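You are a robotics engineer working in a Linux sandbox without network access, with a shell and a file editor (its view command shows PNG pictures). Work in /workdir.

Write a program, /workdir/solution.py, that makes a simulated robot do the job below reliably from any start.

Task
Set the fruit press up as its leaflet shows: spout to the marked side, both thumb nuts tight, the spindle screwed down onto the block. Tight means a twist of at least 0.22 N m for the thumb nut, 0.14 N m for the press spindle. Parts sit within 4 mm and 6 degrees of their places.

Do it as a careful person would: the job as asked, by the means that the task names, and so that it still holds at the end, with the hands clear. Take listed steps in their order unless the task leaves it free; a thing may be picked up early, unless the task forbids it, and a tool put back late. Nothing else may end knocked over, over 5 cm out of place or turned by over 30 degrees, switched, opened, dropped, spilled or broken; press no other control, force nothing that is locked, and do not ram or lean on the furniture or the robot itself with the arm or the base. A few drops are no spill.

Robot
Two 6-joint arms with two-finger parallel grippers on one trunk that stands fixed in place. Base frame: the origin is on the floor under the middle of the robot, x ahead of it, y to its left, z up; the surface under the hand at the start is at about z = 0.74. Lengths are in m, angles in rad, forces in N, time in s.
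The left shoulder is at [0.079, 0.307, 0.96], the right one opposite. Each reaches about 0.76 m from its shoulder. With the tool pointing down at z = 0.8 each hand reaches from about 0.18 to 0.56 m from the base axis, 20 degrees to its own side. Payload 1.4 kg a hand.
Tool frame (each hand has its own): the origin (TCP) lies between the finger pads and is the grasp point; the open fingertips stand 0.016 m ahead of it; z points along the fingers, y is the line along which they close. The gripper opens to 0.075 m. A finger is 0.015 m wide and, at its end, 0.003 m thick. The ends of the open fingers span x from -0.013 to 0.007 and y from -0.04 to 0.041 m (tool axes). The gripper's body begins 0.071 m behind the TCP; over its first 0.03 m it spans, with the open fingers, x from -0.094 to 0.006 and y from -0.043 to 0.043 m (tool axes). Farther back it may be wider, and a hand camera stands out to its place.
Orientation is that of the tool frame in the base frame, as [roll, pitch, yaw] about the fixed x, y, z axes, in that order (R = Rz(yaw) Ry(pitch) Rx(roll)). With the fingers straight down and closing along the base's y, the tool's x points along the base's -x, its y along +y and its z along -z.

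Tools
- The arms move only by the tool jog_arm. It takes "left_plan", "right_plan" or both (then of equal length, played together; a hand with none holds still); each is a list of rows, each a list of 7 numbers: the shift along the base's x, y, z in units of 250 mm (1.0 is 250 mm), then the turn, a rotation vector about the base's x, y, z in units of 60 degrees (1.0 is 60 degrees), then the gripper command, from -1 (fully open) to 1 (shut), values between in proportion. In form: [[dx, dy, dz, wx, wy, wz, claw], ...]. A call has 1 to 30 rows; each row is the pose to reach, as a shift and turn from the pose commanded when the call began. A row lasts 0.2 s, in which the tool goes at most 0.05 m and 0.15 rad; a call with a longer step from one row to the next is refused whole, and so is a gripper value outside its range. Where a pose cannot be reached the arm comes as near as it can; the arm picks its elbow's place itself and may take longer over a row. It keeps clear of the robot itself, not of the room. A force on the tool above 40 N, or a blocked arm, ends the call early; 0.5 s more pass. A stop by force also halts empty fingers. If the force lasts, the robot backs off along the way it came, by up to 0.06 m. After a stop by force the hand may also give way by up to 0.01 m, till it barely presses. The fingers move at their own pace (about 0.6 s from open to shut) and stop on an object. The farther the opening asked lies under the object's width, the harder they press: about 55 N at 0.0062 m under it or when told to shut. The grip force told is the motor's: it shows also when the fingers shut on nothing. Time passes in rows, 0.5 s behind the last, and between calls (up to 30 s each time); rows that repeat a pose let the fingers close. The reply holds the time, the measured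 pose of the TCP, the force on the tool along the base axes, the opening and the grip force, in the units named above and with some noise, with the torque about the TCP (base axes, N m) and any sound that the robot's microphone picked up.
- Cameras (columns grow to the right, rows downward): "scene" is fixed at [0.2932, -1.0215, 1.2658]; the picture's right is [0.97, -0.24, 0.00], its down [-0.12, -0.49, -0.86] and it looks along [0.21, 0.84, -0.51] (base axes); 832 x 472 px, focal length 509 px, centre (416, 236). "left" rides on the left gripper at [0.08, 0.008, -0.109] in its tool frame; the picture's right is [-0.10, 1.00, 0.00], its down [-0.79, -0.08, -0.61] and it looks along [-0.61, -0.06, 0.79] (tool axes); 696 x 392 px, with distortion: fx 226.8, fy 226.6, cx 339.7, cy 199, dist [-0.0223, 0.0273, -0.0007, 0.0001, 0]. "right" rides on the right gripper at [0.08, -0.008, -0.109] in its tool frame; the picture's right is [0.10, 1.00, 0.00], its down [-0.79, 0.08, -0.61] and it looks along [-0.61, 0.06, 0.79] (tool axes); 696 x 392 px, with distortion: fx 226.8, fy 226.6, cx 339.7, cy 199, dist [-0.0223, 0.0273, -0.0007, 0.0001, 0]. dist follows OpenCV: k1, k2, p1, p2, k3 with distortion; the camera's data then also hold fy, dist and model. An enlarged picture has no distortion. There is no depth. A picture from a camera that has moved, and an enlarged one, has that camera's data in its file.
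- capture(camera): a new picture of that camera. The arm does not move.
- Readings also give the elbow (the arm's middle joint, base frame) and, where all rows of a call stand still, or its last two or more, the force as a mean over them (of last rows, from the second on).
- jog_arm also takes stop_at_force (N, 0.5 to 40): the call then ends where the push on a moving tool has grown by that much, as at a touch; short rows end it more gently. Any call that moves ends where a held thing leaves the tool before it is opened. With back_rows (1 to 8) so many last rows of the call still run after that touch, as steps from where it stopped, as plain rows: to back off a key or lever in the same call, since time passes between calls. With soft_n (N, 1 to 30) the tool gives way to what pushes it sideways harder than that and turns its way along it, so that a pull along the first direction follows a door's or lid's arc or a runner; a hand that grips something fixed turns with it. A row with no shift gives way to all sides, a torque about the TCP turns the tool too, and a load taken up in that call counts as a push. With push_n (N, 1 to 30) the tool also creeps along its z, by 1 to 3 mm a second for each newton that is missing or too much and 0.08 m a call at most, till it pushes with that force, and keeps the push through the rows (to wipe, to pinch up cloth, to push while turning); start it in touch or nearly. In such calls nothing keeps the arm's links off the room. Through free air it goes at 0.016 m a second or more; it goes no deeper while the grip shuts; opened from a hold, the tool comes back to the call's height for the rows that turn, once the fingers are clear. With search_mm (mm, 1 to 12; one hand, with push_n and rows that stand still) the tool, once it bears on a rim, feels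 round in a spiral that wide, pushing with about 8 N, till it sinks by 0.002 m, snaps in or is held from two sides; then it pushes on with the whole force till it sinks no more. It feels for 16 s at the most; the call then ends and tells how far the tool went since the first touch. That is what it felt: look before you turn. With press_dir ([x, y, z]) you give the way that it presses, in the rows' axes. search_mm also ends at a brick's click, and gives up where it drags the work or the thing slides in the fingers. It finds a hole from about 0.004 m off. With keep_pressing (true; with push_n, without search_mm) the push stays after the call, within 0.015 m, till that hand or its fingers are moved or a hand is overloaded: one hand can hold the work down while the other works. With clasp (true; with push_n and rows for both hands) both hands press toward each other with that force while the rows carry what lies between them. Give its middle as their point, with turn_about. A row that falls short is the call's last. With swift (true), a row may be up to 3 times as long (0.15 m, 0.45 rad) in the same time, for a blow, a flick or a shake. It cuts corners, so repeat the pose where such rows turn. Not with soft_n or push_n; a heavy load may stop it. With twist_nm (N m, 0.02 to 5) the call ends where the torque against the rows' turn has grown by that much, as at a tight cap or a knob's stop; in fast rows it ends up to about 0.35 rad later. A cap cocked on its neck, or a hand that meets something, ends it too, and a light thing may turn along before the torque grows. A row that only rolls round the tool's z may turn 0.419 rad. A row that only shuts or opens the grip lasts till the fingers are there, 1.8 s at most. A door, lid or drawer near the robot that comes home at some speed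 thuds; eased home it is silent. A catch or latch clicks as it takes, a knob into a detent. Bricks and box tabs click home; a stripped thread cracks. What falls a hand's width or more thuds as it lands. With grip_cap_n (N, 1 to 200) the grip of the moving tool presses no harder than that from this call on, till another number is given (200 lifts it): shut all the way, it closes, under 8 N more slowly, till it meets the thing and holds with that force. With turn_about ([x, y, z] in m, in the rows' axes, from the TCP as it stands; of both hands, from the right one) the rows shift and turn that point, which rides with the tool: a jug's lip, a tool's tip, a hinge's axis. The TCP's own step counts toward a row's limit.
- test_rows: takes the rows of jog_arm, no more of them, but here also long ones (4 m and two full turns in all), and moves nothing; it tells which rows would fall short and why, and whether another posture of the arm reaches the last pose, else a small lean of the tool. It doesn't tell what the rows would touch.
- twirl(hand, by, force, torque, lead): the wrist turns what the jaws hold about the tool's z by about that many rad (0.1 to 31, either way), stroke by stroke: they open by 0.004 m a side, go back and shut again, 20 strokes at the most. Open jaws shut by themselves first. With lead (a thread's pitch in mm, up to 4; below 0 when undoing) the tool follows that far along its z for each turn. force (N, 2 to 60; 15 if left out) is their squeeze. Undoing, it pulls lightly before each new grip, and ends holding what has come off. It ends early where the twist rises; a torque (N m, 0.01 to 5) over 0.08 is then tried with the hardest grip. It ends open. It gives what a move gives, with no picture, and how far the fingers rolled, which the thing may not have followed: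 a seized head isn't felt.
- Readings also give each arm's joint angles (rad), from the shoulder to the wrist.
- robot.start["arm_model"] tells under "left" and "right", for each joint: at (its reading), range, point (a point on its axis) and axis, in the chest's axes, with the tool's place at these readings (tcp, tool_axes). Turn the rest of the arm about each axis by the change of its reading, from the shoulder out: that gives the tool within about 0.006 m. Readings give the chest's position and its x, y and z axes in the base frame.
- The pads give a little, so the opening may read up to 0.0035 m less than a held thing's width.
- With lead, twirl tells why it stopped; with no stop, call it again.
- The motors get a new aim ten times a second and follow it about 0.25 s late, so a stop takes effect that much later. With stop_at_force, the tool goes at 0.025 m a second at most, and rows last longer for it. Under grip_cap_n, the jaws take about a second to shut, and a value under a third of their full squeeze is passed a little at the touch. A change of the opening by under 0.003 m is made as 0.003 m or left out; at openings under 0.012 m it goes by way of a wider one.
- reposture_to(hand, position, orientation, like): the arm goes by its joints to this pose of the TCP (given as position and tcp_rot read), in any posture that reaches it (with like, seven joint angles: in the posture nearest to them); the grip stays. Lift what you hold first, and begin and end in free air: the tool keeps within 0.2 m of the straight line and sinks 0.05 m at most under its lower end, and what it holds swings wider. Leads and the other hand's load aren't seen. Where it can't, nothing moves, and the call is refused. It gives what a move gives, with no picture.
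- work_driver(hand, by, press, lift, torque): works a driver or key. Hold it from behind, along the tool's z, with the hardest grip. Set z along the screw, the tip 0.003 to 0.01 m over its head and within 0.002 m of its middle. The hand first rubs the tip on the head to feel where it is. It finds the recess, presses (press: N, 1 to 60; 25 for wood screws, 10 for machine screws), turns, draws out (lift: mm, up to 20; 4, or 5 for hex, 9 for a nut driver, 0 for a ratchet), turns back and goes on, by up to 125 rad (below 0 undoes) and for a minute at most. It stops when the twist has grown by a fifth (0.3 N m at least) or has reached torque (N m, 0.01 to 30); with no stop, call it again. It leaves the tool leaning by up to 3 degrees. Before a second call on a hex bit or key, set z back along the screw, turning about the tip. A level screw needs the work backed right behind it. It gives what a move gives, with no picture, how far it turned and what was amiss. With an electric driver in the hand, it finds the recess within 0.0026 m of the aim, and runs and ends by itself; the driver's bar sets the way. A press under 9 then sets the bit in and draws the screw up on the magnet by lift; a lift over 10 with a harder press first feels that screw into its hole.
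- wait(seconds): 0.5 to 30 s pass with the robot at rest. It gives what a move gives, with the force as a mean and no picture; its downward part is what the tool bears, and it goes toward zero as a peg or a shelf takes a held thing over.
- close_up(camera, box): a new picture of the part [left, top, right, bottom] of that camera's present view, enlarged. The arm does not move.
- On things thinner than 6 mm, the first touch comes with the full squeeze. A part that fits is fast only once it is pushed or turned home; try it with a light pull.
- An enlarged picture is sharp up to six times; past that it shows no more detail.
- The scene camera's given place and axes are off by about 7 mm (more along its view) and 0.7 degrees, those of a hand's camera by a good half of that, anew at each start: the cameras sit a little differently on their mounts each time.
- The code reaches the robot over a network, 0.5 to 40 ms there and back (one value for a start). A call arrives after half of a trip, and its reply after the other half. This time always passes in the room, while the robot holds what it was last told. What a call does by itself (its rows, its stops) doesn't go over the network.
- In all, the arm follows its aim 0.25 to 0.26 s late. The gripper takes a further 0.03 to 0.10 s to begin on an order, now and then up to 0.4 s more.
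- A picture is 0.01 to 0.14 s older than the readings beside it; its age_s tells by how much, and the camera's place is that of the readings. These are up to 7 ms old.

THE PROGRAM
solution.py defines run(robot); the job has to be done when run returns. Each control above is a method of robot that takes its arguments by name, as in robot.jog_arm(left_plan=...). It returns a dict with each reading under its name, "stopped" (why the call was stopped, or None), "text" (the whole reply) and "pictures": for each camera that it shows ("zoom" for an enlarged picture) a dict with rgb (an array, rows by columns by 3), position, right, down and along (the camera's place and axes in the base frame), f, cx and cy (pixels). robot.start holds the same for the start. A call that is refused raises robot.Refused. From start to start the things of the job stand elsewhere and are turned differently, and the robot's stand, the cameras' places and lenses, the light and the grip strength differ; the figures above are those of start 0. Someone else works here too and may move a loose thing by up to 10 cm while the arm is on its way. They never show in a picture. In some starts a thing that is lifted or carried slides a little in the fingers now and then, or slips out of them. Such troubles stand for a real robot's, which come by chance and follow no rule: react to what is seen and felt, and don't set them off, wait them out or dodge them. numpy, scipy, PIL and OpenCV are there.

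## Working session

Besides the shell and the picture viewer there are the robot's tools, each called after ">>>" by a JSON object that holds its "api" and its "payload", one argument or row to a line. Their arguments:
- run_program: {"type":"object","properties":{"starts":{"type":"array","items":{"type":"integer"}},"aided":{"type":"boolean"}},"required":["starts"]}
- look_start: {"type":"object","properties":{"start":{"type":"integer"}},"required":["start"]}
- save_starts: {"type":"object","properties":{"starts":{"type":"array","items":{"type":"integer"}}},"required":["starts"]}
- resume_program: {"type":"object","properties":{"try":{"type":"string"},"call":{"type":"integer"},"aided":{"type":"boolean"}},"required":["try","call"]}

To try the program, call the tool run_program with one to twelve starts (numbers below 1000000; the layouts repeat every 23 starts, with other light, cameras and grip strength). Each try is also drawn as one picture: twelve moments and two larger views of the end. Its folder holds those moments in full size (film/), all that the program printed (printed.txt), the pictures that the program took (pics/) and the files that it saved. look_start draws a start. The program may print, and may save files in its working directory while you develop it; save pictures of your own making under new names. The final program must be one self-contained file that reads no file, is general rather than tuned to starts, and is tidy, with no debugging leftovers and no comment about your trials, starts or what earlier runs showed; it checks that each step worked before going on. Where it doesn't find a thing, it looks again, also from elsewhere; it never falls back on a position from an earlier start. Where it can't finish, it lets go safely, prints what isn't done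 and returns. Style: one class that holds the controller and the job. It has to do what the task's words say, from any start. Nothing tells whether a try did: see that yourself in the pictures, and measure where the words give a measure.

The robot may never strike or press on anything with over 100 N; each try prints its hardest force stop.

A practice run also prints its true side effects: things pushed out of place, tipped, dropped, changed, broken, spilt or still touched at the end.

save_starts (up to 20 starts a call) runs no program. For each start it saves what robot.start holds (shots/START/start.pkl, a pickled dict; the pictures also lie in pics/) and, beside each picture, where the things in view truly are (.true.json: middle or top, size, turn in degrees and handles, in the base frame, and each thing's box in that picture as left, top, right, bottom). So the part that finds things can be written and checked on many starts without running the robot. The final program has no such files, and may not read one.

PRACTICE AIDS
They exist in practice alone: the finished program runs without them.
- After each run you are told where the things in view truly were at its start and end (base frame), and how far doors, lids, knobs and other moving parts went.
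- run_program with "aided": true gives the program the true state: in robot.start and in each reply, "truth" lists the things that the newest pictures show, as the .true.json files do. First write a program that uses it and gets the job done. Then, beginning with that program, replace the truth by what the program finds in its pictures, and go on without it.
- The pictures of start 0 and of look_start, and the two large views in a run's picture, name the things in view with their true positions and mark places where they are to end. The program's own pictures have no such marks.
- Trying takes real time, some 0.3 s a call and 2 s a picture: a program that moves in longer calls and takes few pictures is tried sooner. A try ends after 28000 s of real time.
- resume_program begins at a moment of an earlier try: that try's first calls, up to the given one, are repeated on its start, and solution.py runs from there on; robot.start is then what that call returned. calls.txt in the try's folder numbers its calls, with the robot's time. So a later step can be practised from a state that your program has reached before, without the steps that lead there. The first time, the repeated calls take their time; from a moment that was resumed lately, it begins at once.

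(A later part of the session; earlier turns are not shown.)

```bash
cd /workdir; cat src/d_vision* src/f_hands*
```

```text
# Matching a shape's edges to a picture.

def features(rgb):
    """Brightness and two colour differences, on a log scale so that the light matters little."""
    red, green, blue = cv2.split(np.log(cv2.GaussianBlur(rgb.astype(np.float32), (0, 0), 0.8) + 25))
    return np.dstack([(red + green + blue) / 3, 1.5 * (red - green), 1.3 * ((red + green) / 2 - blue)])


def project(picture, points):
    local = apply(inv(picture["pose"]), points)
    return local[..., :2] / np.maximum(local[..., 2:], 1e-3) * picture["f"] + picture["centre"]


def sample(image, pixels):
    return cv2.remap(image, pixels.astype(np.float32), None, cv2.INTER_LINEAR, borderMode=cv2.BORDER_REPLICATE)


def in_view(picture, pixels):
    return ((pixels > 3) & (pixels < np.array(picture["rgb"].shape[1::-1]) - 4)).all(-1)


def blocked(bodies, eye, points, pad=0.001):
    result = np.zeros(len(points), bool)
    rays = unit(points - eye)
    for form, pose in bodies:
        middle = apply(pose, form["middle"])[0] - eye
        near = np.flatnonzero(middle @ middle - np.maximum(rays @ middle, 0) ** 2 < (form["radius"] + 0.005) ** 2)
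        if len(near):
            local = inv(pose)
            result[near] |= hidden(form, apply(local, eye)[0], apply(local, points[near]), pad)
    return result


def outline(picture, form, pose, bodies):
    """The edge points of a shape that the picture shows: places, pixels and normals."""
    eye = picture["pose"][:3, 3]
    points, tangents = contours(form, apply(inv(pose), eye)[0])
    points, tangents = apply(pose, points), tangents @ pose[:3, :3].T
    pixels = project(picture, points)
    seen = in_view(picture, pixels) & (abs((tangents * unit(points - eye)).sum(1)) < 0.985)
    seen[seen] = ~(blocked([(form, pose)], eye, points[seen], -0.0004) | blocked(bodies, eye, points[seen]))
    along = unit(project(picture, points[seen] + 1e-4 * tangents[seen]) - pixels[seen])
    return points[seen], pixels[seen], along[:, ::-1] * [-1, 1]


def crossings(picture, pixels, normals, reach):
    """Where edges cross each normal within reach (pixels), and how clear they are (0 to 1)."""
    track = pixels[:, None] + np.arange(-reach - 2, reach + 3)[:, None] * normals[:, None]
    sideways = (normals[:, ::-1] * [1.5, -1.5])[:, None]
    profile = sum(sample(picture["features"], track + k * sideways) for k in (-1, 0, 1))
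    slope = norm(profile[:, 2:] - profile[:, :-2], axis=2) / 6
    before, here, after = slope[:, :-2], slope[:, 1:-1], slope[:, 2:]
    peak = (here > before) & (here >= after)
    places = np.arange(-reach, reach + 1) + peak * 0.5 * (before - after) / np.minimum(before - 2 * here + after, -1e-9)
    return places, peak * here ** 2 / (here ** 2 + 0.04 ** 2)


def edge_tensor(picture, blur):
    """The direction and clearness of the edges at each pixel."""
    if blur not in picture["tensors"]:
        image = cv2.GaussianBlur(picture["features"], (0, 0), blur)
        across, down = (cv2.Sobel(image, -1, dx, 1 - dx) * max(1, blur) / 8 for dx in (1, 0))
        tensor = np.dstack([(across * across).sum(2), (across * down).sum(2), (down * down).sum(2)])
        total = tensor[..., :1] + tensor[..., 2:]
        picture["tensors"][blur] = tensor / np.sqrt((total + 1e-9) * (total + 0.04 ** 2))
    return picture["tensors"][blur]


def edge_fits(picture, blur, pixels, normals):
    """How well rows of pixels lie on edges with each row's normal (0 to 1)."""
    tensor = sample(edge_tensor(picture, blur), pixels)
    x, y = normals.T[..., None]
    return np.square(tensor[..., 0] * x * x + 2 * tensor[..., 1] * x * y + tensor[..., 2] * y * y)


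def slide(picture, form, pose, bodies, reach):
    """Shifts a pose across the view, by up to reach (m), to where its outline lies on edges best. Also tells how well."""
    points, pixels, normals = outline(picture, form, pose, bodies)
    if len(points) < 12:
        return pose, 0.0
    scale = picture["f"] / apply(inv(picture["pose"]), points)[:, 2].mean()
    stride = max(1.0, reach * scale / 22)
    steps = np.arange(-22, 23) * stride
    steps = np.stack(np.meshgrid(steps, steps), -1).reshape(-1, 2)
    steps = steps[norm(steps, axis=1) <= reach * scale + 1]
    some = slice(None, None, len(points) // 250 + 1)
    fits = edge_fits(picture, 0.35 * round(2 * stride), pixels[some, None] + steps, normals[some]).mean(0)
    best = steps[np.argmax(fits * (1 - 0.1 * (norm(steps, axis=1) / (reach * scale + 1)) ** 2))]
    eye, middle = picture["pose"][:3, 3], points.mean(0)
    moved = middle + picture["pose"][:3, :2] @ best / scale
    return shift(*(eye + unit(moved - eye) * norm(middle - eye) - middle)) @ pose, fits.max()


def match(pictures, form, guess, doubt, bodies=(), reach=0.0, widths=(9, 6, 4, 3, 2, 2), start=None):
    """Fits a shape's pose to the edges in pictures, given a guess and its covariance.

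    Gives the pose, its covariance and the share of its outline that lies on edges.
    """
    pose = guess if start is None else start
    pose = slide(pictures[0], form, pose, bodies, reach)[0] if reach else pose
    prior = inv(doubt)
    for width in widths:
        rows = []
        for picture in pictures:
            points, pixels, normals = outline(picture, form, pose, bodies)
            if len(points):
                local = apply(inv(picture["pose"]), points)
                slope = np.c_[normals, -(normals * local[:, :2]).sum(1) / local[:, 2]] * picture["f"] / local[:, 2:]
                slope = slope @ picture["pose"][:3, :3].T
                rows.append((np.c_[slope, np.cross(points - pose[:3, 3], slope)],
                             *crossings(picture, pixels, normals, width + 2)))
        if sum(len(row[0]) for row in rows) < 20:
            return guess, doubt, 0.0
        jacobian, places, strengths = (np.vstack(column) for column in zip(*rows))
        step, pull = np.zeros(6), prior @ gap(pose, guess)
        for sigma in width / np.array([2, 2.5, 3]):
            misses = places - (jacobian @ step)[:, None]
            weights = strengths * np.exp(-0.5 * (misses / sigma) ** 2)
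            weights /= (weights.sum(1, keepdims=True) + 0.15) * 9 * sigma ** 2
            information = jacobian.T @ (jacobian * weights.sum(1, keepdims=True)) + prior
            step = np.linalg.solve(information, jacobian.T @ (weights * places).sum(1) + pull)
        pose = nudge(pose, step)
    tolerance = np.maximum(1.0, 0.0003 * norm(jacobian[:, :3], axis=1, keepdims=True))
    return pose, inv(information), (strengths * np.exp(-0.5 * (misses / tolerance) ** 2)).max(1).mean()


def seek(picture, form, guess, doubt, bodies, reach, tries=8, enough=0.66):
    """Matches a shape from its guessed pose and, unless that fits well, from poses around it."""
    best = match([picture], form, guess, doubt, bodies, reach)
    for offset in np.random.default_rng(0).multivariate_normal(np.zeros(6), doubt, tries):
        if best[2] < enough:
            fit = match([picture], form, guess, doubt, bodies, reach, (14, 9, 6, 4, 3, 2, 2), nudge(guess, offset))
            best = max(best, fit, key=lambda each: each[2])
    return best


def recognise(picture, form, guesses, doubt, bodies, reach, finalists=4):
    """Matches a shape from those of many guessed poses whose outlines fit best."""
    slid = [(*slide(picture, form, guess, bodies, reach), guess) for guess in guesses]
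    slid = sorted(slid, key=lambda each: each[1])[-finalists:]
    return max((match([picture], form, guess, doubt, bodies, 0, (14, 9, 6, 4, 3, 2, 2), pose) for pose, _, guess in slid),
               key=lambda fit: fit[2])


def by_spout(picture, pan, bodies):
    """The pan's pose turned to where the picture shows its spout, or None if it isn't plain to see."""
    poses, evidence = pan @ turn("z", np.radians(np.arange(0, 360, 2))), []
    for pose in poses:
        _, pixels, normals = outline(picture, SHAPES["spout"], pose, bodies)
        evidence.append((edge_fits(picture, 1.4, pixels[:, None], normals) - 0.3).sum() if len(pixels) else 0)
    return poses[np.argmax(evidence)] if max(evidence) > 11 else None


def make_out(picture, name, guess, doubt, bodies, reach, tries, enough=0.66):
    """Seeks a part. The pan's round rim fits at any turn, so its spout is sought apart from it."""
    fit = seek(picture, SHAPES[name], guess, doubt, bodies, reach, tries, enough)
    turned = by_spout(picture, fit[0], bodies) if name == "pan" and fit[2] > 0.4 else None
    if turned is not None and abs(gap(fit[0], turned)[5]) > 0.04:
        return match([picture], SHAPES[name], turned, doubt, bodies, 0, (4, 3, 2, 2))
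    return fit


def convincing(name, score):
    """Whether a match shows that the part is there. The spindle's shiny thread never matches as well."""
    return score > (0.44 if name == "spindle" else 0.5)


def patches(colours, seen, tone, size):
    """The cells of a map that are the middles of patches of this tone and size; the clearest first."""
    tolerance = np.array([0.2, 0.05, 0.05]) + 0.2 * np.abs(tone)
    likeness = np.exp(-0.5 * np.square((colours - tone) / tolerance).sum(2)) * seen
    contrast = cv2.GaussianBlur(likeness, (0, 0), size) - cv2.GaussianBlur(likeness, (0, 0), 2 * size)
    peaks = (contrast > 0.02) & seen & (contrast == cv2.dilate(contrast, np.ones((int(size) * 2 + 1,) * 2)))
    return sorted(zip(*np.nonzero(peaks)), key=lambda cell: -contrast[cell])


def lettering(picture, frame):
    """How much brighter the middle of the frame's near face is than its ends."""
    x, z = np.meshgrid(np.linspace(-0.07, 0.07, 141), np.linspace(0.009, 0.018, 10))
    face = sample(picture["features"], project(picture, apply(frame, np.stack([x, 0 * x - 0.079, z], -1))))[..., 0]
    return (face[:, 42:99].mean(1) - np.median(np.c_[face[:, :35], face[:, -35:]], axis=1)).max()


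# What things look like: their tone against the table's wood, the point in the middle of that patch,
# its size, and the turn after which they look the same. Big things come first, as they hide the small ones.

RED, BLACK = (-0.6, 1.08, 0.37), (-1.0, -0.13, -0.27)
LOOKS = {
    "frame": (RED, (0, 0, 0.02), 0.05, PI),
    "leaflet": ((0.25, -0.13, -0.28), (0, 0.02, 0.04), 0.08, PI),
    "basket": ((-0.38, 0.18, 0.33), (0, 0, 0.045), 0.035, 0),
    "pan": ((-0.17, -0.19, -0.32), (0, 0, 0.01), 0.035, 2 * PI),
    "beam": (RED, (0, 0, 0.015), 0.05, PI),
    "plate": ((0.05, 0.08, 0.26), (0, 0, 0.012), 0.025, 0),
    "block": ((-0.25, 0.24, 0.4), (0, 0, 0.016), 0.018, 0),
    "rest": ((0.1, 0.04, 0.22), (0, 0, 0.028), 0.035, PI),
    "nut 1": (BLACK, (0, 0, 0.014), 0.011, PI / 4),
    "nut 2": (BLACK, (0, 0, 0.014), 0.011, PI / 4),
    "spindle": (BLACK, (0, 0, BAR_Z), 0.014, 2 * PI),
}
CELL, TALLEST, SURE = 0.005, 0.085, 0.63
TABLE_MAP = np.stack(np.meshgrid(np.arange(-0.7, 0.7, CELL), np.arange(-0.36, 0.45, CELL), 0.0), -1)[:, :, 0]
LOOKOUTS = [(0, -0.5, 1.7), (-0.35, 0, 1.35), (0, 0.3, 1.0), (0.5, 0, 1.6), (-0.35, 0, 1.6), (-0.7, -0.5, 1.7), (0.9, -0.5, 1.7)]


def standing(name, point):
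    """The poses, one for each turn, in which a thing has the middle of its patch at a point."""
    _, anchor, _, period = LOOKS[name]
    count = int(period * SHAPES[name]["radius"] / 0.008) + 1
    yaws = np.arctan2(point[1], point[0]) - PI / 2 + period * (np.arange(count) / count - 0.5)
    return shift(*point) @ turn("z", yaws) @ shift(*-apply(lying(name), anchor)[0]) @ lying(name)


def shown(picture, form, pose, bodies):
    """The share of a shape's outline that lies in the picture and isn't hidden by other bodies."""
    whole = dict(picture, centre=np.array(picture["rgb"].shape[1::-1]) / 2, f=1.0)
    return len(outline(picture, form, pose, bodies)[0]) / max(len(outline(whole, form, pose, [])[0]), 1)
MARGIN = 0.02
ROW_UNITS = np.repeat([0.25, PI / 3], 3)
EFFORT = np.array([0.5, 0.4, 0.35, 0.25, 0.2, 0.25])


class Press:
    """The controller of both arms and the job of setting the press up."""

    def __init__(self, robot):
        self.robot, self.reading = robot, robot.start
        self.random = np.random.default_rng(0)
        self.places, self.lost, self.scores = {}, {}, {}
        self.sights, self.letterings = [], []
        self.bench = shift(0.5, 0, TABLE_Z) @ turn("z", -PI / 2)
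        self.fence = (0.25, STUD_TOP)
        self.held, self.worker = dict.fromkeys(SIDE), None
        self.gape = dict.fromkeys(SIDE, FULL_GAPE)
        self.errors = dict.fromkeys(SIDE, USUAL_ERRORS)
        self.lenses = {hand: robot.start["pictures"][hand] for hand in SIDE}
        self.mounts = {hand: camera_mount(hand) for hand in SIDE}
        self.first_joints = {hand: self.joints(hand) for hand in SIDE}
        self.aims = {hand: self.read_pose(hand) for hand in SIDE}

    # Where the arms are.

    def read_pose(self, hand):
        spin = Rotation.from_euler("xyz", self.reading[hand + "_tcp_rot"])
        return rigid(spin.as_matrix(), self.reading[hand + "_position"])

    def joints(self, hand):
        return solve(hand, self.read_pose(hand))

    def tool(self, hand, joints=None):
        return true_links(hand, self.joints(hand) if joints is None else joints, self.errors[hand])[-1]

    def joints_for(self, hand, tools):
        """The joint readings at which the tool truly stands at these poses."""
        errors = self.errors[hand]
        joints = solve(hand, inv(stand(hand, errors)) @ tools)
        return joints - sagged(hand, joints - sagged(hand, joints, errors), errors)

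    def mount(self, hand):
        return nudge(EYE, np.r_[0, 0, 0, self.errors[hand][18:]]) @ self.mounts[hand]

    def camera(self, hand):
        return self.tool(hand) @ self.mount(hand)

    def arm(self, hand, joints=None, gape=None, load=None):
        """The shapes and poses of an arm and of what it holds."""
        frames = true_links(hand, self.joints(hand) if joints is None else joints, self.errors[hand])
        gape = self.reading[hand + "_grip_width"] if gape is None else gape
        load = load or self.held[hand]
        bodies = [(form, frames[index]) for index, form in ARM_SHAPES.items()]
        bodies += [(form, frames[-1] @ shift(y=side * gape / 2)) for side, form in FINGERS.items()]
        bodies.append((CAMERA_SHAPE, frames[-1] @ self.mounts[hand]))
        return bodies + ([(SHAPES[load[0]], frames[-1] @ load[1])] if load else [])

    def things(self, *without):
        bodies = [(SHAPES[name], pose) for name, pose in self.places.items() if name not in without]
        return bodies + [(TRUNK, EYE)]

    def obstacles(self, hand, *without):
        """What a moving arm keeps clear of: things, the other arm, and the fence around and over the bench."""
        back, top = self.fence
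        walls = [shift(y=back), *turn("z", np.array([-PI, PI]) / 2) @ shift(y=0.75), shift(z=top) @ turn("x", -PI / 2)]
        return self.things(*without) + self.arm(OTHER[hand]) + [(WALL, self.bench @ wall) for wall in walls]

    # Moving.

    def lose(self, hand):
        if self.held[hand]:
            name, pose = self.held[hand]
            self.lost[name], self.held[hand] = self.tool(hand) @ pose, None

    def play(self, hand, path, gapes=None, **options):
        """Sends an arm through joint angles, one row each. Tells whether a turn that watches its twist was cut short."""
        poses = links(hand, path)[-1]
        gapes = np.broadcast_to(self.gape[hand] if gapes is None else gapes, len(poses))
        for first in range(0, len(poses), 30):
            part = slice(first, first + 30)
            before = self.read_pose(hand)
            rows = np.c_[gap(before, poses[part]) / ROW_UNITS, 1 - 2 * gapes[part] / FULL_GAPE]
            self.gape[hand] = gapes[part][-1]
            try:
                self.reading = self.robot.jog_arm(**{hand + "_plan": rows.tolist()}, **options)
            except self.robot.Refused as refusal:
                raise InterruptedError(str(refusal)) from refusal
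            reached = self.read_pose(hand) if "out of reach" in self.reading["text"] else poses[part][-1]
            self.aims[hand] = nudge(self.aims[hand], gap(before, reached))
            if self.reading["stopped"]:
                self.aims[hand] = self.read_pose(hand)
                if "twist_nm" in options:
                    return True
                if "left the tool" in self.reading["stopped"]:
                    self.lose(hand)
                raise InterruptedError(self.reading["stopped"])
            for side, load in self.held.items():
                if load and self.reading[side + "_grip_width"] < PARTS[load[0]]["widths"].min() / 4:
                    self.lose(side)
                    raise InterruptedError(f"the {load[0]} is not in the fingers")
        return False

    def paced(self, hand, corners, pace, obstacles=None):
        """Rows along a path of joint angles, easing in and out, and slower where obstacles are near."""
        fine = np.vstack([np.linspace(a, b, 30) for a, b in zip(corners, corners[1:])])
        tools = links(hand, fine)[-1]
        steps = gap(tools[:-1], tools[1:])
        rows = np.max([norm(steps[:, :3], axis=1) / 0.04, norm(steps[:, 3:], axis=1) / 0.125,
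                       abs(np.diff(fine, axis=0)).max(1) / 0.2], 0)
        if obstacles:
            rows /= np.clip(clearance(self.arm(hand, fine[1:]), obstacles) / 0.04, 0.3, 1)
        rows = np.r_[0, np.cumsum(rows + 1e-9)] / pace
        count = np.arange(1, int(rows[-1]) + 4)
        marks = np.cumsum(np.minimum(np.minimum(count, count[::-1]), 2.5))
        return np.stack([np.interp(marks / marks[-1] * rows[-1], rows, column) for column in fine.T], -1)

    def glide(self, hand, goal, pace=0.4, **options):
        """Moves the tool in a straight line."""
        corners = self.joints_for(hand, blend(self.tool(hand), goal, 8))
        return self.play(hand, self.paced(hand, corners, pace), **options)

    def settle(self, hand, goal, tolerance=0.0006):
        """Takes up what friction has left between the tool and its goal."""
        for _ in range(5):
            miss = gap(self.tool(hand), goal)
            if norm(miss[:3]) < tolerance and norm(miss[3:]) < 15 * tolerance:
                return
            if norm(miss[:3]) > 0.004 or norm(miss[3:]) > 0.04:
                self.glide(hand, goal, 0.2)
            else:
                self.play(hand, self.joints_for(hand, goal)[None])

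    def relax(self, hand):
        """Takes back the lead that the command has gained on the tool, under a load or against a stop."""
        now = self.read_pose(hand)
        lead = gap(self.aims[hand], now)
        size = max(norm(lead[:3]) / 0.02, norm(lead[3:]) / 0.1)
        if size > 0.15:
            self.play(hand, solve(hand, nudge(now, np.linspace(0.25, 1, 4)[:, None] * lead / max(size, 1))))

    def jaws(self, hand, gape, **options):
        self.play(hand, np.tile(self.joints(hand), (2, 1)), gape, **options)
        return self.reading[hand + "_grip_width"]

    def waypoints(self, hand, ends):
        """Poses to pass through on a way: above and short of its ends, and scattered about."""
        axis = shift(*shoulder(hand)[:2, 3])
        tools = []
        for end in inv(axis) @ self.tool(hand, ends):
            tools.append(rigid(np.eye(3), EXITS[:, 1:].reshape(-1, 3) @ self.bench[:3, :3].T) @ end)
            bearing, out = np.arctan2(end[1, 3], end[0, 3]), np.hypot(end[0, 3], end[1, 3])
            level = turn("z", -bearing) @ end
            back, up = (grid.ravel() for grid in np.meshgrid([0, 0.04, 0.09, 0.15], [0.02, 0.05, 0.09, 0.14, 0.2]))
            tools.append(turn("z", bearing) @ shift(x=-back, z=up) @ level)
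            swing, reach, height, twist = self.random.uniform((-1, 0.2, 0.82, -1.4), (1, 0.55, 1.08, 1.4), (200, 4)).T
            twisted = rigid((turn("z", twist) @ level)[:, :3, :3], np.tile(level[:3, 3], (200, 1)))
            tools.append(turn("z", bearing + swing) @ shift(x=reach - out, z=height - end[2, 3]) @ twisted)
        joints = self.joints_for(hand, axis @ np.vstack(tools))
        return joints[slack(joints) > 0.08]

    def route(self, hand, goal, margin, widening):
        """Joint angles to pass through to a goal, or None. The room kept widens from that at its ends to the margin."""
        obstacles = self.obstacles(hand)
        gape = max(self.gape[hand], self.reading[hand + "_grip_width"])
        ends = np.array([self.joints(hand), goal])
        rooms = clearance(self.arm(hand, ends, gape), obstacles)
        tips = self.tool(hand, ends)[:, :3, 3]

        def fits(joints):
            bodies = self.arm(hand, joints, gape)
            away = norm(bodies[2][1][:, None, :3, 3] - tips, axis=2)
            need = np.minimum(np.minimum(0.8 * rooms, rooms) - 0.002 + widening * away, margin).min(1)
            upright = not self.held[hand] or self.held[hand][0] == "spindle" or bodies[-1][1][:, 2, 2] > upright_limit
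            return (clearance(bodies, obstacles) >= need) & upright

        def passable(a, b):
            return fits(np.linspace(a, b, int(norm((b - a) * EFFORT) / 0.011) + 3)).all()

        upright_limit = self.arm(hand, ends)[-1][1][:, 2, 2].min() - 0.07
        if passable(*ends):
            return ends
        nodes = self.waypoints(hand, ends)
        nodes = np.vstack([ends, nodes[fits(nodes)]])
        lengths = norm((nodes[:, None] - nodes) * EFFORT, axis=2) + 0.002
        near = lengths <= np.sort(lengths, axis=1)[:, [min(14, len(nodes) - 1)]]
        path = lazy_path(lengths * (near | near.T), lambda a, b: passable(nodes[a], nodes[b]))
        if path is None:
            return None
        corners = [0]
        while corners[-1] != 1:
            later = path[path.index(corners[-1]) + 1:]
            corners.append(next((b for b in later[:0:-1] if passable(nodes[corners[-1]], nodes[b])), later[0]))
        return nodes[corners]

    def travel(self, hand, goal, margin=MARGIN):
        """Takes an arm to joint angles. Tells whether it got there."""
        routes = (self.route(hand, goal, margin, widening) for widening in (0.15, 0.05, 0.02, 0.005))
        corners = next((route for route in routes if route is not None), None)
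        if corners is None:
            return False
        legs = zip(corners, corners[1:]) if self.held[hand] else [corners]
        for leg in legs:
            rows = self.paced(hand, leg, 0.75 if self.held[hand] else 1.0, self.things())
            self.play(hand, np.vstack([rows, leg[-1]]))
            if self.held[hand]:
                self.settle(hand, self.tool(hand, leg[-1]), 0.003)
        return True

    def park(self, hand):
        goal = np.array([0.15 * SIDE[hand], -0.55, 2.05, 1.35, 0, 0])
        return abs(self.joints(hand) - goal).max() < 0.1 or self.travel(hand, goal)
```

```bash
cd /workdir; cat src/g_sight* src/h_find*
```

```text
    # Seeing.

    def picture(self, hand, point=None, radius=None):
        """A picture of a hand's camera, enlarged around a point if one is given."""
        lens, pose = self.lenses[hand], self.camera(hand)
        size = np.array(lens["rgb"].shape[1::-1])
        middle, half = size / 2, size / 2
        if point is not None:
            local = apply(inv(pose), point)[0]
            depth = max(local[2], 0.02)
            half = half * np.clip(radius * lens["f"] * norm(local) / depth ** 2 / half[1], 1 / 6, 1)
            middle = np.clip(local[:2] / depth * lens["f"] + [lens["cx"], lens["cy"]], half, size - half)
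        edges = np.r_[middle - half, middle + half].round().astype(int).tolist()
        shot = self.robot.close_up(camera=hand, box=edges)["pictures"]["zoom"]
        return dict(rgb=shot["rgb"], features=features(shot["rgb"]), tensors={}, f=shot["f"], pose=pose,
                    centre=np.array([shot["cx"], shot["cy"]]) - 0.5)

    def screens(self, hand, *without):
        """What may hide a thing from this hand's camera."""
        bodies = self.things(*without)
        for side in SIDE:
            arm = self.arm(side)
            bodies += (arm[2:5] if side == hand else arm[:6]) + (arm[6:] if self.held[side] and self.held[side][0] not in without else [])
        return bodies

    def view(self, hand, name, pose, unlike=(), beside=(), margin=0.03, with_frame=False):
        """Takes a hand's camera to where it sees a thing well, unlike the given eyes, and clear of beside."""
        form = SHAPES[name]
        point = apply(pose, form["middle"])[0]
        nearest = max(0.2, 2.2 * form["radius"])
        if with_frame:
            point, nearest = (point + 2 * apply(self.places["frame"], (0, 0, 0.09))[0]) / 3, 0.3
        low, high = (nearest, -PI, 0.4, -0.5, 0.3, -0.4), (nearest + 0.25, PI, 1.35, 0.5, 0.5, 0.4)
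        far, bearing, down, roll, up, aside = self.random.uniform(low, high, (5000, 6)).T
        cameras = (shift(*point) @ turn("z", bearing) @ turn("y", PI / 2 + down) @ turn("z", PI / 2 + roll)
                   @ shift(z=-far) @ turn("x", -up) @ turn("y", aside))
        joints = self.joints_for(hand, cameras @ inv(self.mount(hand)))
        costs = norm((joints - self.joints(hand)) * EFFORT, axis=1) + 2 * far + 0.5 * abs(down - 0.85)
        for eye in unlike:
            costs += 1.5 * np.exp(-(1 - abs(unit(cameras[:, :3, 3] - point) @ unit(eye - point))) / 0.2)
        order = np.flatnonzero(slack(joints) > 0.08)
        order = order[np.argsort(costs[order])[:240]]
        others = self.things(name) + self.arm(OTHER[hand]) + list(beside)
        arms = self.arm(hand, joints[order])
        apart = clearance(arms, self.arm(OTHER[hand]) + list(beside), 0) > 0.05
        order = order[apart & (clearance(arms, self.obstacles(hand) + [(form, pose)]) > margin)][:50]
        points = apply(pose, form["points"][::len(form["points"]) // 40])
        for index in order:
            costs[index] += 1.5 * blocked(others, cameras[index, :3, 3], points).mean()
        return any(self.travel(hand, joints[index]) for index in order[np.argsort(costs[order])[:4]])

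    def find_fingers(self, hand):
        """Measures how the camera sits on its mount, from where it sees the open fingertips."""
        picture = self.picture(hand, apply(self.tool(hand), (0, 0, 0.006))[0], 0.036)
        picture["pose"] = mount = self.mounts[hand]
        guesses = shift(*np.outer(mount[:3, 2], np.linspace(-0.009, 0.009, 7)))
        tips, _, score = max((match([picture], FINGERTIPS, guess, spread(0.004, 0.004, 0.002, 0.002), reach=0.012)
                              for guess in guesses), key=lambda fit: fit[2])
        if score > 0.62:
            self.mounts[hand] = shift(*-tips[:3, 3]) @ mount
        return score

    def sight(self, hand, slop):
        """Looks at the frame, and corrects the arms' readings by what is seen. Tells whether it was made out."""
        picture = self.picture(hand, apply(self.bench, (0, 0, 0.08))[0], 0.13 + 0.01 * slop)
        doubt = carried(slop ** 2 * spread(0.005, 0.005, 0.015, 0.015), (self.bench - picture["pose"])[:3, 3])
        bodies = self.screens(hand, "frame")
        seen, covariance, score = seek(picture, SHAPES["frame"], self.bench, doubt, bodies, 0.025 * slop, 16 * slop)
        self.note("sight", hand, score, mm(gap(self.bench, seen)))
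        if score < 0.58 or shown(picture, SHAPES["frame"], seen, bodies) < 0.6:
            return False
        self.add_sight(hand, picture, seen, covariance)
        return True

    def add_sight(self, hand, picture, seen, covariance):
        covariance = covariance + carried(spread(0.0006, 0.0006, 0.0016, 0.0016), (seen - picture["pose"])[:3, 3])
        self.sights.append((hand, self.joints(hand), inv(picture["pose"]) @ seen, inv(np.linalg.cholesky(covariance))))
        self.calibrate()
        face = apply(seen, [(-0.07, -0.08, 0.0135), (0.07, -0.08, 0.0135)])
        if in_view(picture, project(picture, face)).all() and unit(face[0] - picture["pose"][:3, 3]) @ seen[:3, 1] > 0.35:
            self.letterings.append(lettering(picture, seen))

    def calibrate(self):
        """Fits both arms' errors and the frame's place to all the sights of the frame."""
        frame, count = self.places["frame"], len(ERROR_SPREAD)
        groups = {hand: [np.array(column) for column in zip(*(s[1:] for s in self.sights if s[0] == hand))]
                  for hand in SIDE}

        def unpack(values):
            errors = dict(zip(SIDE, USUAL_ERRORS + values[3:].reshape(2, count) * ERROR_SPREAD))
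            return nudge(frame, np.r_[values[:2], 0, 0, 0, values[2]] * 0.1), errors

        def misses(values):
            place, errors = unpack(values)
            result = [values]
            for hand, first in self.first_joints.items():
                drift = true_links(hand, first, errors[hand])[-1] - links(hand, first)[-1]
                result.append(drift[:3, 3] / 0.006)
                if groups[hand]:
                    joints, seen, weights = groups[hand]
                    mount = nudge(EYE, np.r_[0, 0, 0, errors[hand][18:]]) @ self.mounts[hand]
                    cameras = true_links(hand, joints, errors[hand])[-1] @ mount
                    result.append((weights @ gap(place, cameras @ seen)[..., None]).ravel())
            return np.concatenate(result)

        start = np.r_[0, 0, 0, np.ravel([(self.errors[hand] - USUAL_ERRORS) / ERROR_SPREAD for hand in SIDE])]
        fit = least_squares(misses, start, loss="soft_l1", f_scale=2.5, max_nfev=10)
        self.bench, self.errors = unpack(fit.x)
        self.places["frame"] = self.bench

    def learn_arm(self, hand):
        """Views the frame from several sides, so that the arm's errors become known."""
        eyes, count = [], 0
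        for _ in range(12):
            self.view(hand, "frame", self.bench, eyes, margin=0.04)
            eyes.append(self.camera(hand)[:3, 3])
            count += self.sight(hand, 1 if count else 2)
            if count == 5:
                return self.park(hand)
        raise RuntimeError("the press frame can't be made out")

    def close_look(self, hand, name, pose, slop=0.012):
        form = SHAPES[name]
        return self.picture(hand, apply(pose, form["middle"])[0], form["radius"] + slop)

    def look(self, hand, name, reach=0.015, lean=0.006, wholly=False):
        """Finds a part near its known place. Tells whether it is there and, wholly, whether its turn shows too."""
        guess, bodies = self.places[name], self.screens(hand, name)
        doubt = spread(0.6 * reach, 0.002 + 0.03 * lean, max(lean, 0.08 * (name == "spindle")), 0.3 if "nut" in name else 0.08)
        picture = self.close_look(hand, name, guess, reach)
        pose, _, score = make_out(picture, name, guess, doubt, bodies, reach, 8 + int(100 * lean))
        self.note("look", hand, name, guess, pose, score)
        if not convincing(name, score):
            return False
        self.places[name] = pose
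        return not (wholly and name == "pan" and by_spout(picture, pose, bodies) is None)

    def bearing(self, hand):
        """The move that takes a camera from its reckoned place to where the frame shows it to be, with its covariance."""
        frame = self.places["frame"]
        picture = self.picture(hand, apply(frame, (0, 0, 0.095))[0], 0.135)
        doubt = carried(spread(0.003, 0.003, 0.006, 0.006), frame[:3, 3] - picture["pose"][:3, 3])
        seen, covariance, score = seek(picture, SHAPES["frame"], frame, doubt, self.screens(hand, "frame"), 0.008, 3, 0.6)
        self.note("bearing", hand, "frame", frame, seen, score)
        return (frame @ inv(seen), covariance) if score > 0.45 else (EYE, doubt)

    def gauge(self, name, guess, hands, doubt):
        """Measures a part's pose against the frame, with the cameras of these hands. None if it isn't seen."""
        information, pull, scores = inv(doubt), np.zeros(6), []
        for hand in hands:
            fix, blur = self.bearing(hand)
            picture = self.close_look(hand, name, inv(fix) @ guess)
            picture["pose"] = fix @ picture["pose"]
            pose, covariance, score = make_out(picture, name, guess, 2 * doubt, self.screens(hand, name), 0.01, 4, 0.6)
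            self.note("gauge", hand, name, guess, pose, score)
            if score > 0.45:
                ray = np.r_[pose[:3, 3] - picture["pose"][:3, 3], 0, 0, 0]
                weight = inv(covariance + carried(blur, pose[:3, 3] - self.places["frame"][:3, 3])
                             + np.outer(ray, ray) * 0.012 ** 2 + spread(0.0003, 0.0003, 0.003, 0.003))
                information, pull = information + weight, pull + weight @ gap(guess, pose)
                scores.append(score)
        return nudge(guess, np.linalg.solve(information, pull)) if scores else None

    def note(self, *items):
        pass
    # Finding.

    def spots(self, hand, picture, name):
        """Points over the table at which a picture shows a patch of a thing's colour."""
        tone, anchor, size, _ = LOOKS[name]
        eye, ground = picture["pose"][:3, 3], apply(self.bench, TABLE_MAP.reshape(-1, 3))
        for support, top in (("frame", BASE_TOP), ("rest", 0.0414)):
            if support in self.places and support != name:
                ground[distance(SHAPES[support], apply(inv(self.places[support]), ground) + [0, 0, 0.01]) < 0, 2] += top
        points = ground + [0, 0, apply(lying(name), anchor)[0, 2]]
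        behind = eye + (points - eye) * ((ground[:, 2:] + 0.007 - eye[2]) / (points[:, 2:] - eye[2]))
        pixels = project(picture, points)
        seen = in_view(picture, pixels)
        seen[seen] = ~blocked(self.screens(hand, name), eye, behind[seen], 0.005)
        if seen.sum() < 300:
            return []
        colours = sample(picture["features"], pixels.reshape(*TABLE_MAP.shape[:2], 2))
        seen, points = seen.reshape(colours.shape[:2]), points.reshape(colours.shape)
        return [points[cell] for cell in patches(colours - np.median(colours[seen], 0), seen, tone, size / CELL)]

    def fits_in(self, name, pose):
        """Whether a thing could stand at a pose without being inside another."""
        return clearance([(SHAPES[name], pose)], self.things(name), 0) > -0.009

    def scan(self, hand, names):
        """Looks for things in all that a hand's camera sees from where it is."""
        overview = self.picture(hand)
        for name in names:
            form, reach, bodies = SHAPES[name], 0.015 + 1.3 * LOOKS[name][2], self.screens(hand, name)
            for point in self.spots(hand, overview, name)[:3]:
                picture = self.picture(hand, point, 1.2 * form["radius"] + reach)
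                doubt = spread(reach, 0.005, 0.05 if name == "spindle" else 0.01, 0.2)
                pose, _, score = recognise(picture, form, standing(name, point), doubt, bodies, reach)
                share = shown(picture, form, pose, bodies)
                self.note("scan", hand, name, point, pose, score, share)
                if score > self.scores[name] and share > 0.55 and self.fits_in(name, pose):
                    self.places[name], self.scores[name] = pose, score
                if self.scores[name] > SURE:
                    break

    def spot_frame(self, hand):
        """Looks for the frame with a camera that may point well off its readings. Tells whether it was seen."""
        for point in self.spots(hand, self.picture(hand), "frame")[:2]:
            picture = self.picture(hand, point + [0, 0, 0.05], 0.2)
            eye = picture["pose"][:3, 3]
            guesses = []
            for error in np.linspace(-0.2, 0.2, 7):
                tip = nudge(shift(*eye), np.r_[0, 0, 0, error * unit(np.cross(point - eye, (0, 0, 1)))]) @ shift(*-eye)
                ray = apply(tip, point)[0] - eye
                guesses.extend(inv(tip) @ standing("frame", eye + ray * (point - eye)[2] / min(ray[2], -0.05)))
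            bodies = self.screens(hand, "frame")
            seen, covariance, score = recognise(picture, SHAPES["frame"], guesses, spread(0.05, 0.05, 0.06, 0.1), bodies, 0.06, 10)
            share = shown(picture, SHAPES["frame"], seen, bodies)
            self.note("scan", hand, "frame", point, seen, score, share)
            if score > 0.6 and share > 0.7:
                self.places.setdefault("frame", shift(*seen[:2, 3], TABLE_Z) @ turn("z", yaw_of(seen)))
                self.add_sight(hand, picture, seen, covariance)
                return True
        return False

    def lookouts(self, hands=SIDE):
        """Takes the hands from one high outlook over the table to the next."""
        for base, lift, elbow in LOOKOUTS:
            for hand in hands:
                joints = np.array([base * SIDE[hand], lift, elbow, 1.5, 0, 0])
                if clearance(self.arm(hand, joints), self.obstacles(hand)) > 0.025 and self.travel(hand, joints):
                    yield hand

    def nearer_first(self, pose):
        return sorted(SIDE, key=lambda hand: norm((pose - shoulder(hand))[:2, 3]))

    def tour(self, poses):
        """Takes a hand's camera close to each of these places on the table."""
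        for pose in poses:
            for hand in self.nearer_first(pose):
                self.park(OTHER[hand])
                if self.view(hand, "pan", shift(*pose[:2, 3], TABLE_Z)):
                    yield hand

    def inspect(self, name, lean=0.006):
        """Takes a close look at a thing, from elsewhere if need be, and forgets its place unless it is there."""
        eyes = []
        near, far = self.nearer_first(self.places[name])
        for hand in (near, near, far):
            self.park(OTHER[hand])
            if self.view(hand, name, self.places[name], eyes):
                eyes.append(self.camera(hand)[:3, 3])
                if self.look(hand, name, 0.025, lean, True) and self.fits_in(name, self.places[name]):
                    return True
        self.lost[name] = self.places.pop(name)
        return False

    def find(self, *names):
        """Looks for things: where they were, from the outlooks, and from close by all over the table."""
        for hand in SIDE:
            self.park(hand)
        fence, self.fence = self.fence, (self.fence[0], TALLEST)
        grid = self.bench @ shift(*np.mgrid[-0.5:0.51:0.2, -0.2:0.25:0.22].reshape(2, -1))
        last = [self.lost[name] for name in names if name in self.lost]
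        try:
            for viewpoints in (self.tour(last), self.lookouts(), self.tour(grid), self.lookouts()):
                missing = [name for name in names if name not in self.places]
                if not missing:
                    break
                self.scores = dict.fromkeys(missing, 0.53)
                for hand in viewpoints:
                    self.scan(hand, [name for name in missing if self.scores[name] <= SURE])
                    if min(self.scores.values()) > SURE:
                        break
                for name in missing:
                    if name in self.places and name != "leaflet":
                        self.inspect(name)
        finally:
            self.fence = fence

    def review(self, names):
        """Checks from above that loose things still stand where they did, and finds those that don't."""
        unseen = [name for name in names if name in self.places]
        for hand in SIDE:
            self.park(hand)
        for _, hand in zip(range(4), self.lookouts()):
            for name in list(unseen):
                form, pose, bodies = SHAPES[name], self.places[name], self.screens(hand, name)
                camera = dict(self.lenses[hand], pose=self.camera(hand))
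                camera["centre"] = np.array([camera["cx"], camera["cy"]])
                if shown(camera, form, pose, bodies) > 0.6:
                    picture = self.close_look(hand, name, pose, 0.02)
                    score = seek(picture, form, pose, spread(0.008, 0.004, 0.01, 0.03), bodies, 0.02, 3, 0.5)[2]
                    self.note("review", hand, name, score)
                    if convincing(name, score):
                        unseen.remove(name)
            if not unseen:
                break
        for name in unseen:
            self.inspect(name)
        missing = [name for name in names if name not in self.places]
        if missing:
            self.find(*missing)

    def find_frame(self):
        """Finds the frame and its marked side, and learns the arms' errors from it."""
        for hand in SIDE:
            self.park(hand)
        for hand in SIDE:
            for _ in self.lookouts([hand]):
                self.find_fingers(hand)
                if self.spot_frame(hand):
                    break
            else:
                raise RuntimeError("the press frame is not to be seen")
            self.park(hand)
        self.fence = (0.22, TALLEST)
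        for hand in SIDE:
            self.learn_arm(hand)
        if max(self.letterings, default=1) < 0.12:
            self.places["frame"] = self.bench @ turn("z", PI)
        self.note("letters", np.round(self.letterings, 2))
```

```bash
cd /workdir; cat src/i_move*
```

```text
    # Planning the moves of parts.

    def stance_costs(self, hand, part, poses, rise):
        """What it costs to stand at each grip of a part in each pose, to back off and to rise from there."""
        tools = poses[:, None] @ part["grips"]
        stages = np.array([tools, tools @ shift(z=-RUN_UP / 2), tools @ shift(z=-RUN_UP), shift(z=rise) @ tools])
        joints = self.joints_for(hand, stages)
        free = slack(joints).min(0)
        costs = np.where((free > 0.03 * part["spare"]) & (abs(tools[..., 2, 1]) < 0.4), 0.15 / (abs(free) + 0.05), np.inf)
        index = np.nonzero(np.isfinite(costs))
        if len(index[0]):
            bodies = self.arm(hand, joints[(slice(None), *index)], part["gape"])[:6]
            rooms = clearance(bodies, self.things(part["name"]), TABLE_Z - 0.003)
            room = np.minimum(rooms.min(0), rooms[2] - 0.006)
            costs[index] += np.where(room > 0.0025 * part["spare"], 0.005 / (abs(room) + 1e-9), np.inf)
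            costs[index] += 0.3 * (1 + tools[index][:, 2, 2])
        return costs + part["penalties"] / 2

    def seat_costs(self, hand, part, seats):
        """The stance costs at a seat, for grips that also leave a straight way between it and free air."""
        costs = self.stance_costs(hand, part, seats, part["depth"] + HOVER)
        costs[:, part["penalties"] >= ROUGH] = np.inf
        index = np.nonzero(np.isfinite(costs))
        if len(index[0]):
            offsets = EXITS @ self.bench[:3, :3].T + [0, 0, part["depth"] + HOVER]
            poses = rigid(np.eye(3), offsets)[:, :, None] @ seats[index[0]]
            joints = self.joints_for(hand, poses @ part["grips"][index[1]])
            bodies = self.arm(hand, joints, part["gape"])[:6] + [(SHAPES[part["name"]], poses)]
            rooms = np.where(slack(joints) > 0.03 * part["spare"], clearance(bodies, self.things(part["name"])), 0)
            room = np.where(rooms > MARGIN, np.minimum.accumulate(rooms, axis=1), 0).max((0, 1))
            costs[index] += np.where(room > 0.006 * part["spare"], 0.004 / (abs(room) + 1e-9), np.inf)
        return costs

    def seat_of(self, name):
        """Where a part belongs: on the frame's axes, drawn halfway to the middle of the part that it sits on."""
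        part, frame = PARTS[name], self.places["frame"]
        below = (inv(frame) @ self.places[part["on"]])[:2, 3]
        return frame @ shift(*(below if name == "spindle" else below / 2)) @ part["at"]

    def free_spots(self, name, count):
        """Poses in which a part could be put down on the table for a new grip."""
        x, y, spin = self.random.uniform((-0.42, -0.24, -PI), (0.42, 0.12, PI), (20 * count, 3)).T
        spots = self.bench @ shift(x, y) @ turn("z", spin) @ lying(name)
        above = np.array([spots, shift(z=0.08) @ spots])
        return spots[clearance([(SHAPES[name], above)], self.things(name), 0).min(0) > 0.03][:count]

    def choose_grip(self, name):
        """The hand and tool pose to take a part with: for its seat if that is easy, else for a stop on the table."""
        part, options = PARTS[name], []
        starts, seats = self.places[name] @ part["turns"], self.seat_of(name) @ part["seatings"]
        for hand in SIDE:
            takes = self.stance_costs(hand, part, starts, LIFT)
            totals = takes + np.minimum(self.seat_costs(hand, part, seats).min(0), DETOUR)
            first, grip = np.unravel_index(np.argmin(totals), totals.shape)
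            options.append((totals[first, grip], hand, starts[first] @ part["grips"][grip]))
        cost, hand, tool = min(options, key=lambda option: option[0])
        if np.isinf(cost):
            raise RuntimeError(f"no hand can reach the {name}")
        self.note("plan", name, (cost, hand, tool, tool, True))
        return hand, tool

    def choose_end(self, hand):
        """Where the held part goes next, and whether that is its seat or a spot on the table for a new grip."""
        name, pose = self.held[hand]
        part, seat = PARTS[name], self.seat_of(name)
        hold = dict(part, grips=inv(pose)[None], penalties=np.zeros(1), spare=0.2)
        seats = seat @ (FINE_WAYS if len(part["seatings"]) > 2 else part["seatings"])
        costs = self.seat_costs(hand, hold, seats)[:, 0]
        best = (costs.min(), seats[np.argmin(costs)], True)
        if best[0] > DETOUR + 1:
            puts = {side: self.seat_costs(side, part, seat @ part["seatings"]).min(0) for side in SIDE}
            good = {side: np.argsort(costs)[:60] for side, costs in puts.items()}
            for number, spot in enumerate(self.free_spots(name, 400)):
                if number > 60 and best[0] < DETOUR + 2:
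                    break
                ways = spot @ part["turns"]
                drops = self.stance_costs(hand, hold, ways, LIFT)[:, 0] + 1
                if drops.min() + 1 < best[0]:
                    again = min((self.stance_costs(side, dict(part, grips=part["grips"][some], penalties=part["penalties"][some]),
                                                   ways, LIFT) + puts[side][some]).min() for side, some in good.items())
                    best = min(best, (drops.min() + again, ways[np.argmin(drops)], False), key=lambda end: end[0])
        if np.isinf(best[0]):
            raise RuntimeError(f"there is no place for the {name}")
        self.note("plan", name, (best[0], hand, best[1] @ inv(pose), best[1], best[2]))
        return best[1:]

    # Moving parts.

    def holder(self, name):
        return next((hand for hand, load in self.held.items() if load and load[0] == name), None)

    def take(self, name, hand, goal):
        """Grips a part at a tool pose, following the part if it stands a little off, and lifts it."""
        part = PARTS[name]
        self.park(OTHER[hand])
        self.worker, self.gape[hand] = hand, part["gape"]
        if not self.travel(hand, self.joints_for(hand, goal @ shift(z=-RUN_UP))):
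            raise InterruptedError(f"no way to the {name}")
        for back in (0.025, 0):
            before = self.places[name]
            found = self.look(hand, name)
            spin = 0 if len(part["turns"]) > 2 else gap(before, self.places[name])[5]
            if not found or abs(spin) > 0.25:
                raise InterruptedError(f"the {name} is not where it was")
            goal = shift(*self.places[name][:3, 3]) @ turn("z", spin) @ shift(*-before[:3, 3]) @ goal
            self.glide(hand, goal @ shift(z=-back), 0.3)
        self.settle(hand, goal)
        width = self.jaws(hand, 0, grip_cap_n=200)
        self.note("took", hand, name, width)
        if not part["widths"].min() / 4 < width < part["widths"].max() + 0.008:
            raise InterruptedError(f"the fingers missed the {name}")
        self.held[hand] = (name, squeezed(name, inv(self.tool(hand)) @ self.places.pop(name)))
        self.aims[hand] = self.read_pose(hand)
        self.glide(hand, shift(z=LIFT) @ goal, 0.25)
        self.settle(hand, shift(z=LIFT) @ goal, 0.003)
        self.check_hold(hand)
        return hand

    def check_hold(self, hand):
        """Looks how a part lies in the fingers. Tells whether it was made out there."""
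        name, pose = self.held[hand]
        guess = self.tool(hand) @ pose
        for slop in (1, 3):
            seen, _, score = make_out(self.close_look(hand, name, guess), name, guess,
                                      slop ** 2 * spread(0.002, 0.002, 0.04, 0.04), self.screens(hand, name), 0.008 * slop, 4 * slop)
            self.note("hold", hand, name, guess, seen, score)
            if convincing(name, score):
                self.held_at(hand, seen)
                return True
        return False

    def held_at(self, hand, seen):
        """Takes over where the held part is seen to be. One that has shifted much needs a new plan."""
        name, pose = self.held[hand]
        moved = gap(self.tool(hand) @ pose, seen)
        self.held[hand] = (name, inv(self.tool(hand)) @ seen)
        if norm(moved[:3]) > 0.015 or norm(moved[3:]) > 0.3:
            raise InterruptedError(f"the {name} has shifted in the fingers")

    def tool_for(self, hand, pose):
        """The tool pose that brings the held part to a pose."""
        return pose @ inv(self.held[hand][1])

    def let_go(self, hand):
        name, pose = self.held[hand]
        self.relax(hand)
        tool = self.tool(hand)
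        self.places[name], self.held[hand] = tool @ pose, None
        self.jaws(hand, PARTS[name]["gape"])
        self.glide(hand, tool @ shift(z=-RUN_UP), 0.3)

    def put_down(self, hand, spot):
        name = self.held[hand][0]
        if not self.travel(hand, self.joints_for(hand, self.tool_for(hand, shift(z=LIFT) @ spot))):
            raise InterruptedError(f"no way to put the {name} down")
        self.check_hold(hand)
        self.glide(hand, self.tool_for(hand, shift(z=0.01) @ spot), 0.2)
        self.glide(hand, self.tool_for(hand, shift(z=-0.003) @ spot), 0.15)
        self.let_go(hand)
        self.places[name] = spot
        if not self.look(hand, name):
            raise InterruptedError(f"the {name} is not where it was put")

    def watchers(self, hand, name, pose, eyes, beside=()):
        """Yields the working hand, and the other one both where it last looked from and at a new side."""
        watcher = OTHER[hand]
        yield from [hand, watcher] if eyes else [hand]
        if self.view(watcher, name, pose, [self.camera(hand)[:3, 3]] + eyes[-1:], beside, with_frame=True):
            eyes.append(self.camera(watcher)[:3, 3])
            yield watcher

    def line_up(self, hand, goal, eyes, beside):
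        """Brings the held part to a pose at the frame, under the eyes of both cameras."""
        name = self.held[hand][0]
        for _ in range(4):
            first = not eyes
            seen = self.gauge(name, self.tool(hand) @ self.held[hand][1], self.watchers(hand, name, goal, eyes, beside),
                              spread(0.003, 0.003, 0.04, 0.04))
            if seen is None:
                raise InterruptedError(f"the {name} can't be made out in the hand")
            self.held_at(hand, seen)
            miss = gap(seen, goal)
            self.note("miss", name, miss)
            if norm(miss[:2]) > 0.001 or abs(miss[2]) > 0.003 or norm(miss[3:]) > 0.02:
                self.settle(hand, self.tool_for(hand, goal), 0.0005)
            if norm(miss[:2]) < 0.002 and abs(miss[2]) < 0.005 and not first:
                return

    def lower(self, hand, seat, start):
        """Lowers the held part from a height into its seat, and tries round about if it catches. Tells whether it sank."""
        def height():
            return (inv(seat) @ self.tool(hand) @ self.held[hand][1])[2, 3]

        def lead():
            return self.read_pose(hand)[2, 3] - self.aims[hand][2, 3]

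        free = lead()
        for attempt, radius in enumerate([0, *np.linspace(0.0018, 0.003, 7)]):
            aim = seat @ shift(radius * np.cos(2.4 * attempt), radius * np.sin(2.4 * attempt))
            if attempt:
                start = height() + 0.003
                self.relax(hand)
                self.settle(hand, self.tool_for(hand, shift(z=start) @ aim), 0.001)
            for level in np.r_[start - 0.003, start - 0.006, np.arange(start - 0.009, 0, -0.007), -0.003, -0.003, -0.003]:
                self.glide(hand, self.tool_for(hand, shift(z=max(level, -0.003)) @ aim), 0.15)
                self.note("miss", self.held[hand][0], gap(self.tool(hand) @ self.held[hand][1], seat))
                if lead() > free + 0.01 and height() > level + 0.0035:
                    break
            if height() < 0.0035:
                return True
            self.note("caught", height(), lead() - free)
        return False

    def insert(self, hand, seat):
        """Lines the held part up over its seat, lowers it in, lets go and checks where it sits."""
        name = self.held[hand][0]
        depth, eyes = PARTS[name]["depth"], []
        above = self.joints_for(hand, self.tool_for(hand, shift(z=depth + HOVER) @ seat))
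        path = self.arm(hand, above)[:6] + self.arm(hand, self.joints_for(hand, self.tool_for(hand, seat)))[:6]
        if not self.travel(hand, above):
            raise InterruptedError(f"no way to the seat of the {name}")
        self.check_hold(hand)
        self.line_up(hand, shift(z=depth + 0.004) @ seat, eyes, path)
        if not self.lower(hand, seat, depth + 0.004):
            self.relax(hand)
            self.settle(hand, self.tool_for(hand, shift(z=depth + HOVER) @ seat), 0.002)
            raise InterruptedError(f"the {name} doesn't go in")
        if name.startswith("nut"):
            self.line_up(hand, seat, eyes, path)
        self.let_go(hand)
        seen = self.gauge(name, self.places[name], self.watchers(hand, name, seat, eyes), spread(0.003, 0.003, 0.03, 0.04))
        self.note("seated", name, seen, seat)
        if seen is None:
            raise InterruptedError(f"the {name} is not in its seat")
        self.places[name] = seen

    def seated(self, name):
        if name not in self.places:
            return False
        pose = inv(self.seat_of(name)) @ self.places[name]
        askew = abs(wrap(yaw_of(pose), 2 * PI / len(PARTS[name]["seatings"]))) if len(PARTS[name]["seatings"]) < 3 else 0
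        return norm(pose[:2, 3]) < 0.0035 and pose[2, 3] < 0.005 and max(lean_of(pose), askew) < 0.075

    def square(self, name):
        """Takes a seated part to be level and at its seat's height, which is surer than any picture."""
        pose = self.places[name]
        self.places[name] = shift(*pose[:2, 3], self.seat_of(name)[2, 3]) @ turn("z", yaw_of(pose))

    def back_off(self, hand):
        """Opens an empty hand and draws it back from whatever it is at."""
        self.relax(hand)
        self.jaws(hand, min(max(self.gape[hand], self.reading[hand + "_grip_width"] + 0.02), FULL_GAPE))
        self.glide(hand, shift(z=0.01) @ self.tool(hand) @ shift(z=-RUN_UP), 0.3)

    def set_aside(self, hand):
        """Puts a held part on a free spot of the table."""
        name, pose = self.held[hand]
        hold = dict(PARTS[name], grips=inv(pose)[None], penalties=np.zeros(1), spare=0.2)
        ways = np.vstack([spot @ hold["turns"] for spot in self.free_spots(name, 100)])
        self.put_down(hand, ways[np.argmin(self.stance_costs(hand, hold, ways, LIFT))])

    def recover(self, name, mishaps):
        """Gets the hands free after a mishap and finds the part again, unless it is still well held."""
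        hand = self.holder(name)
        if hand:
            self.relax(hand)
            if not self.check_hold(hand) and self.reading[hand + "_grip_width"] < 0.0015:
                return self.lose(hand)
            if mishaps % 3 == 0:
                self.set_aside(hand)
            return
        if self.worker:
            self.back_off(self.worker)
        seat = self.seat_of(name)
        if name in self.lost and name not in self.places and norm((self.lost[name] - seat)[:2, 3]) < 0.015:
            self.places[name] = shift(*seat[:3, 3]) @ turn("z", yaw_of(self.lost[name]))
        if name in self.places and not self.inspect(name) and norm((self.lost[name] - seat)[:2, 3]) < 0.015:
            self.places[name] = self.lost[name]
            self.inspect(name, 0.15)

    def install(self, name):
        """Brings a part to its seat, by way of the table where the first grip doesn't suit, and tightens it."""
        mishaps = recovered = 0
        for _ in range(20):
            try:
                if recovered < mishaps:
                    recovered = mishaps
                    self.recover(name, mishaps)
                if not self.holder(name) and name not in self.places:
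                    self.worker = None
                    self.find(name)
                    if name not in self.places:
                        raise RuntimeError(f"the {name} is not to be found")
                if self.seated(name):
                    return self.screw(name) if name in THREADS else self.square(name)
                hand = self.holder(name) or self.take(name, *self.choose_grip(name))
                end, final = self.choose_end(hand)
                self.insert(hand, end) if final else self.put_down(hand, end)
            except InterruptedError as mishap:
                print(f"Trying again: {mishap}")
                mishaps += 1
        raise RuntimeError(f"the {name} didn't get to its place")
```

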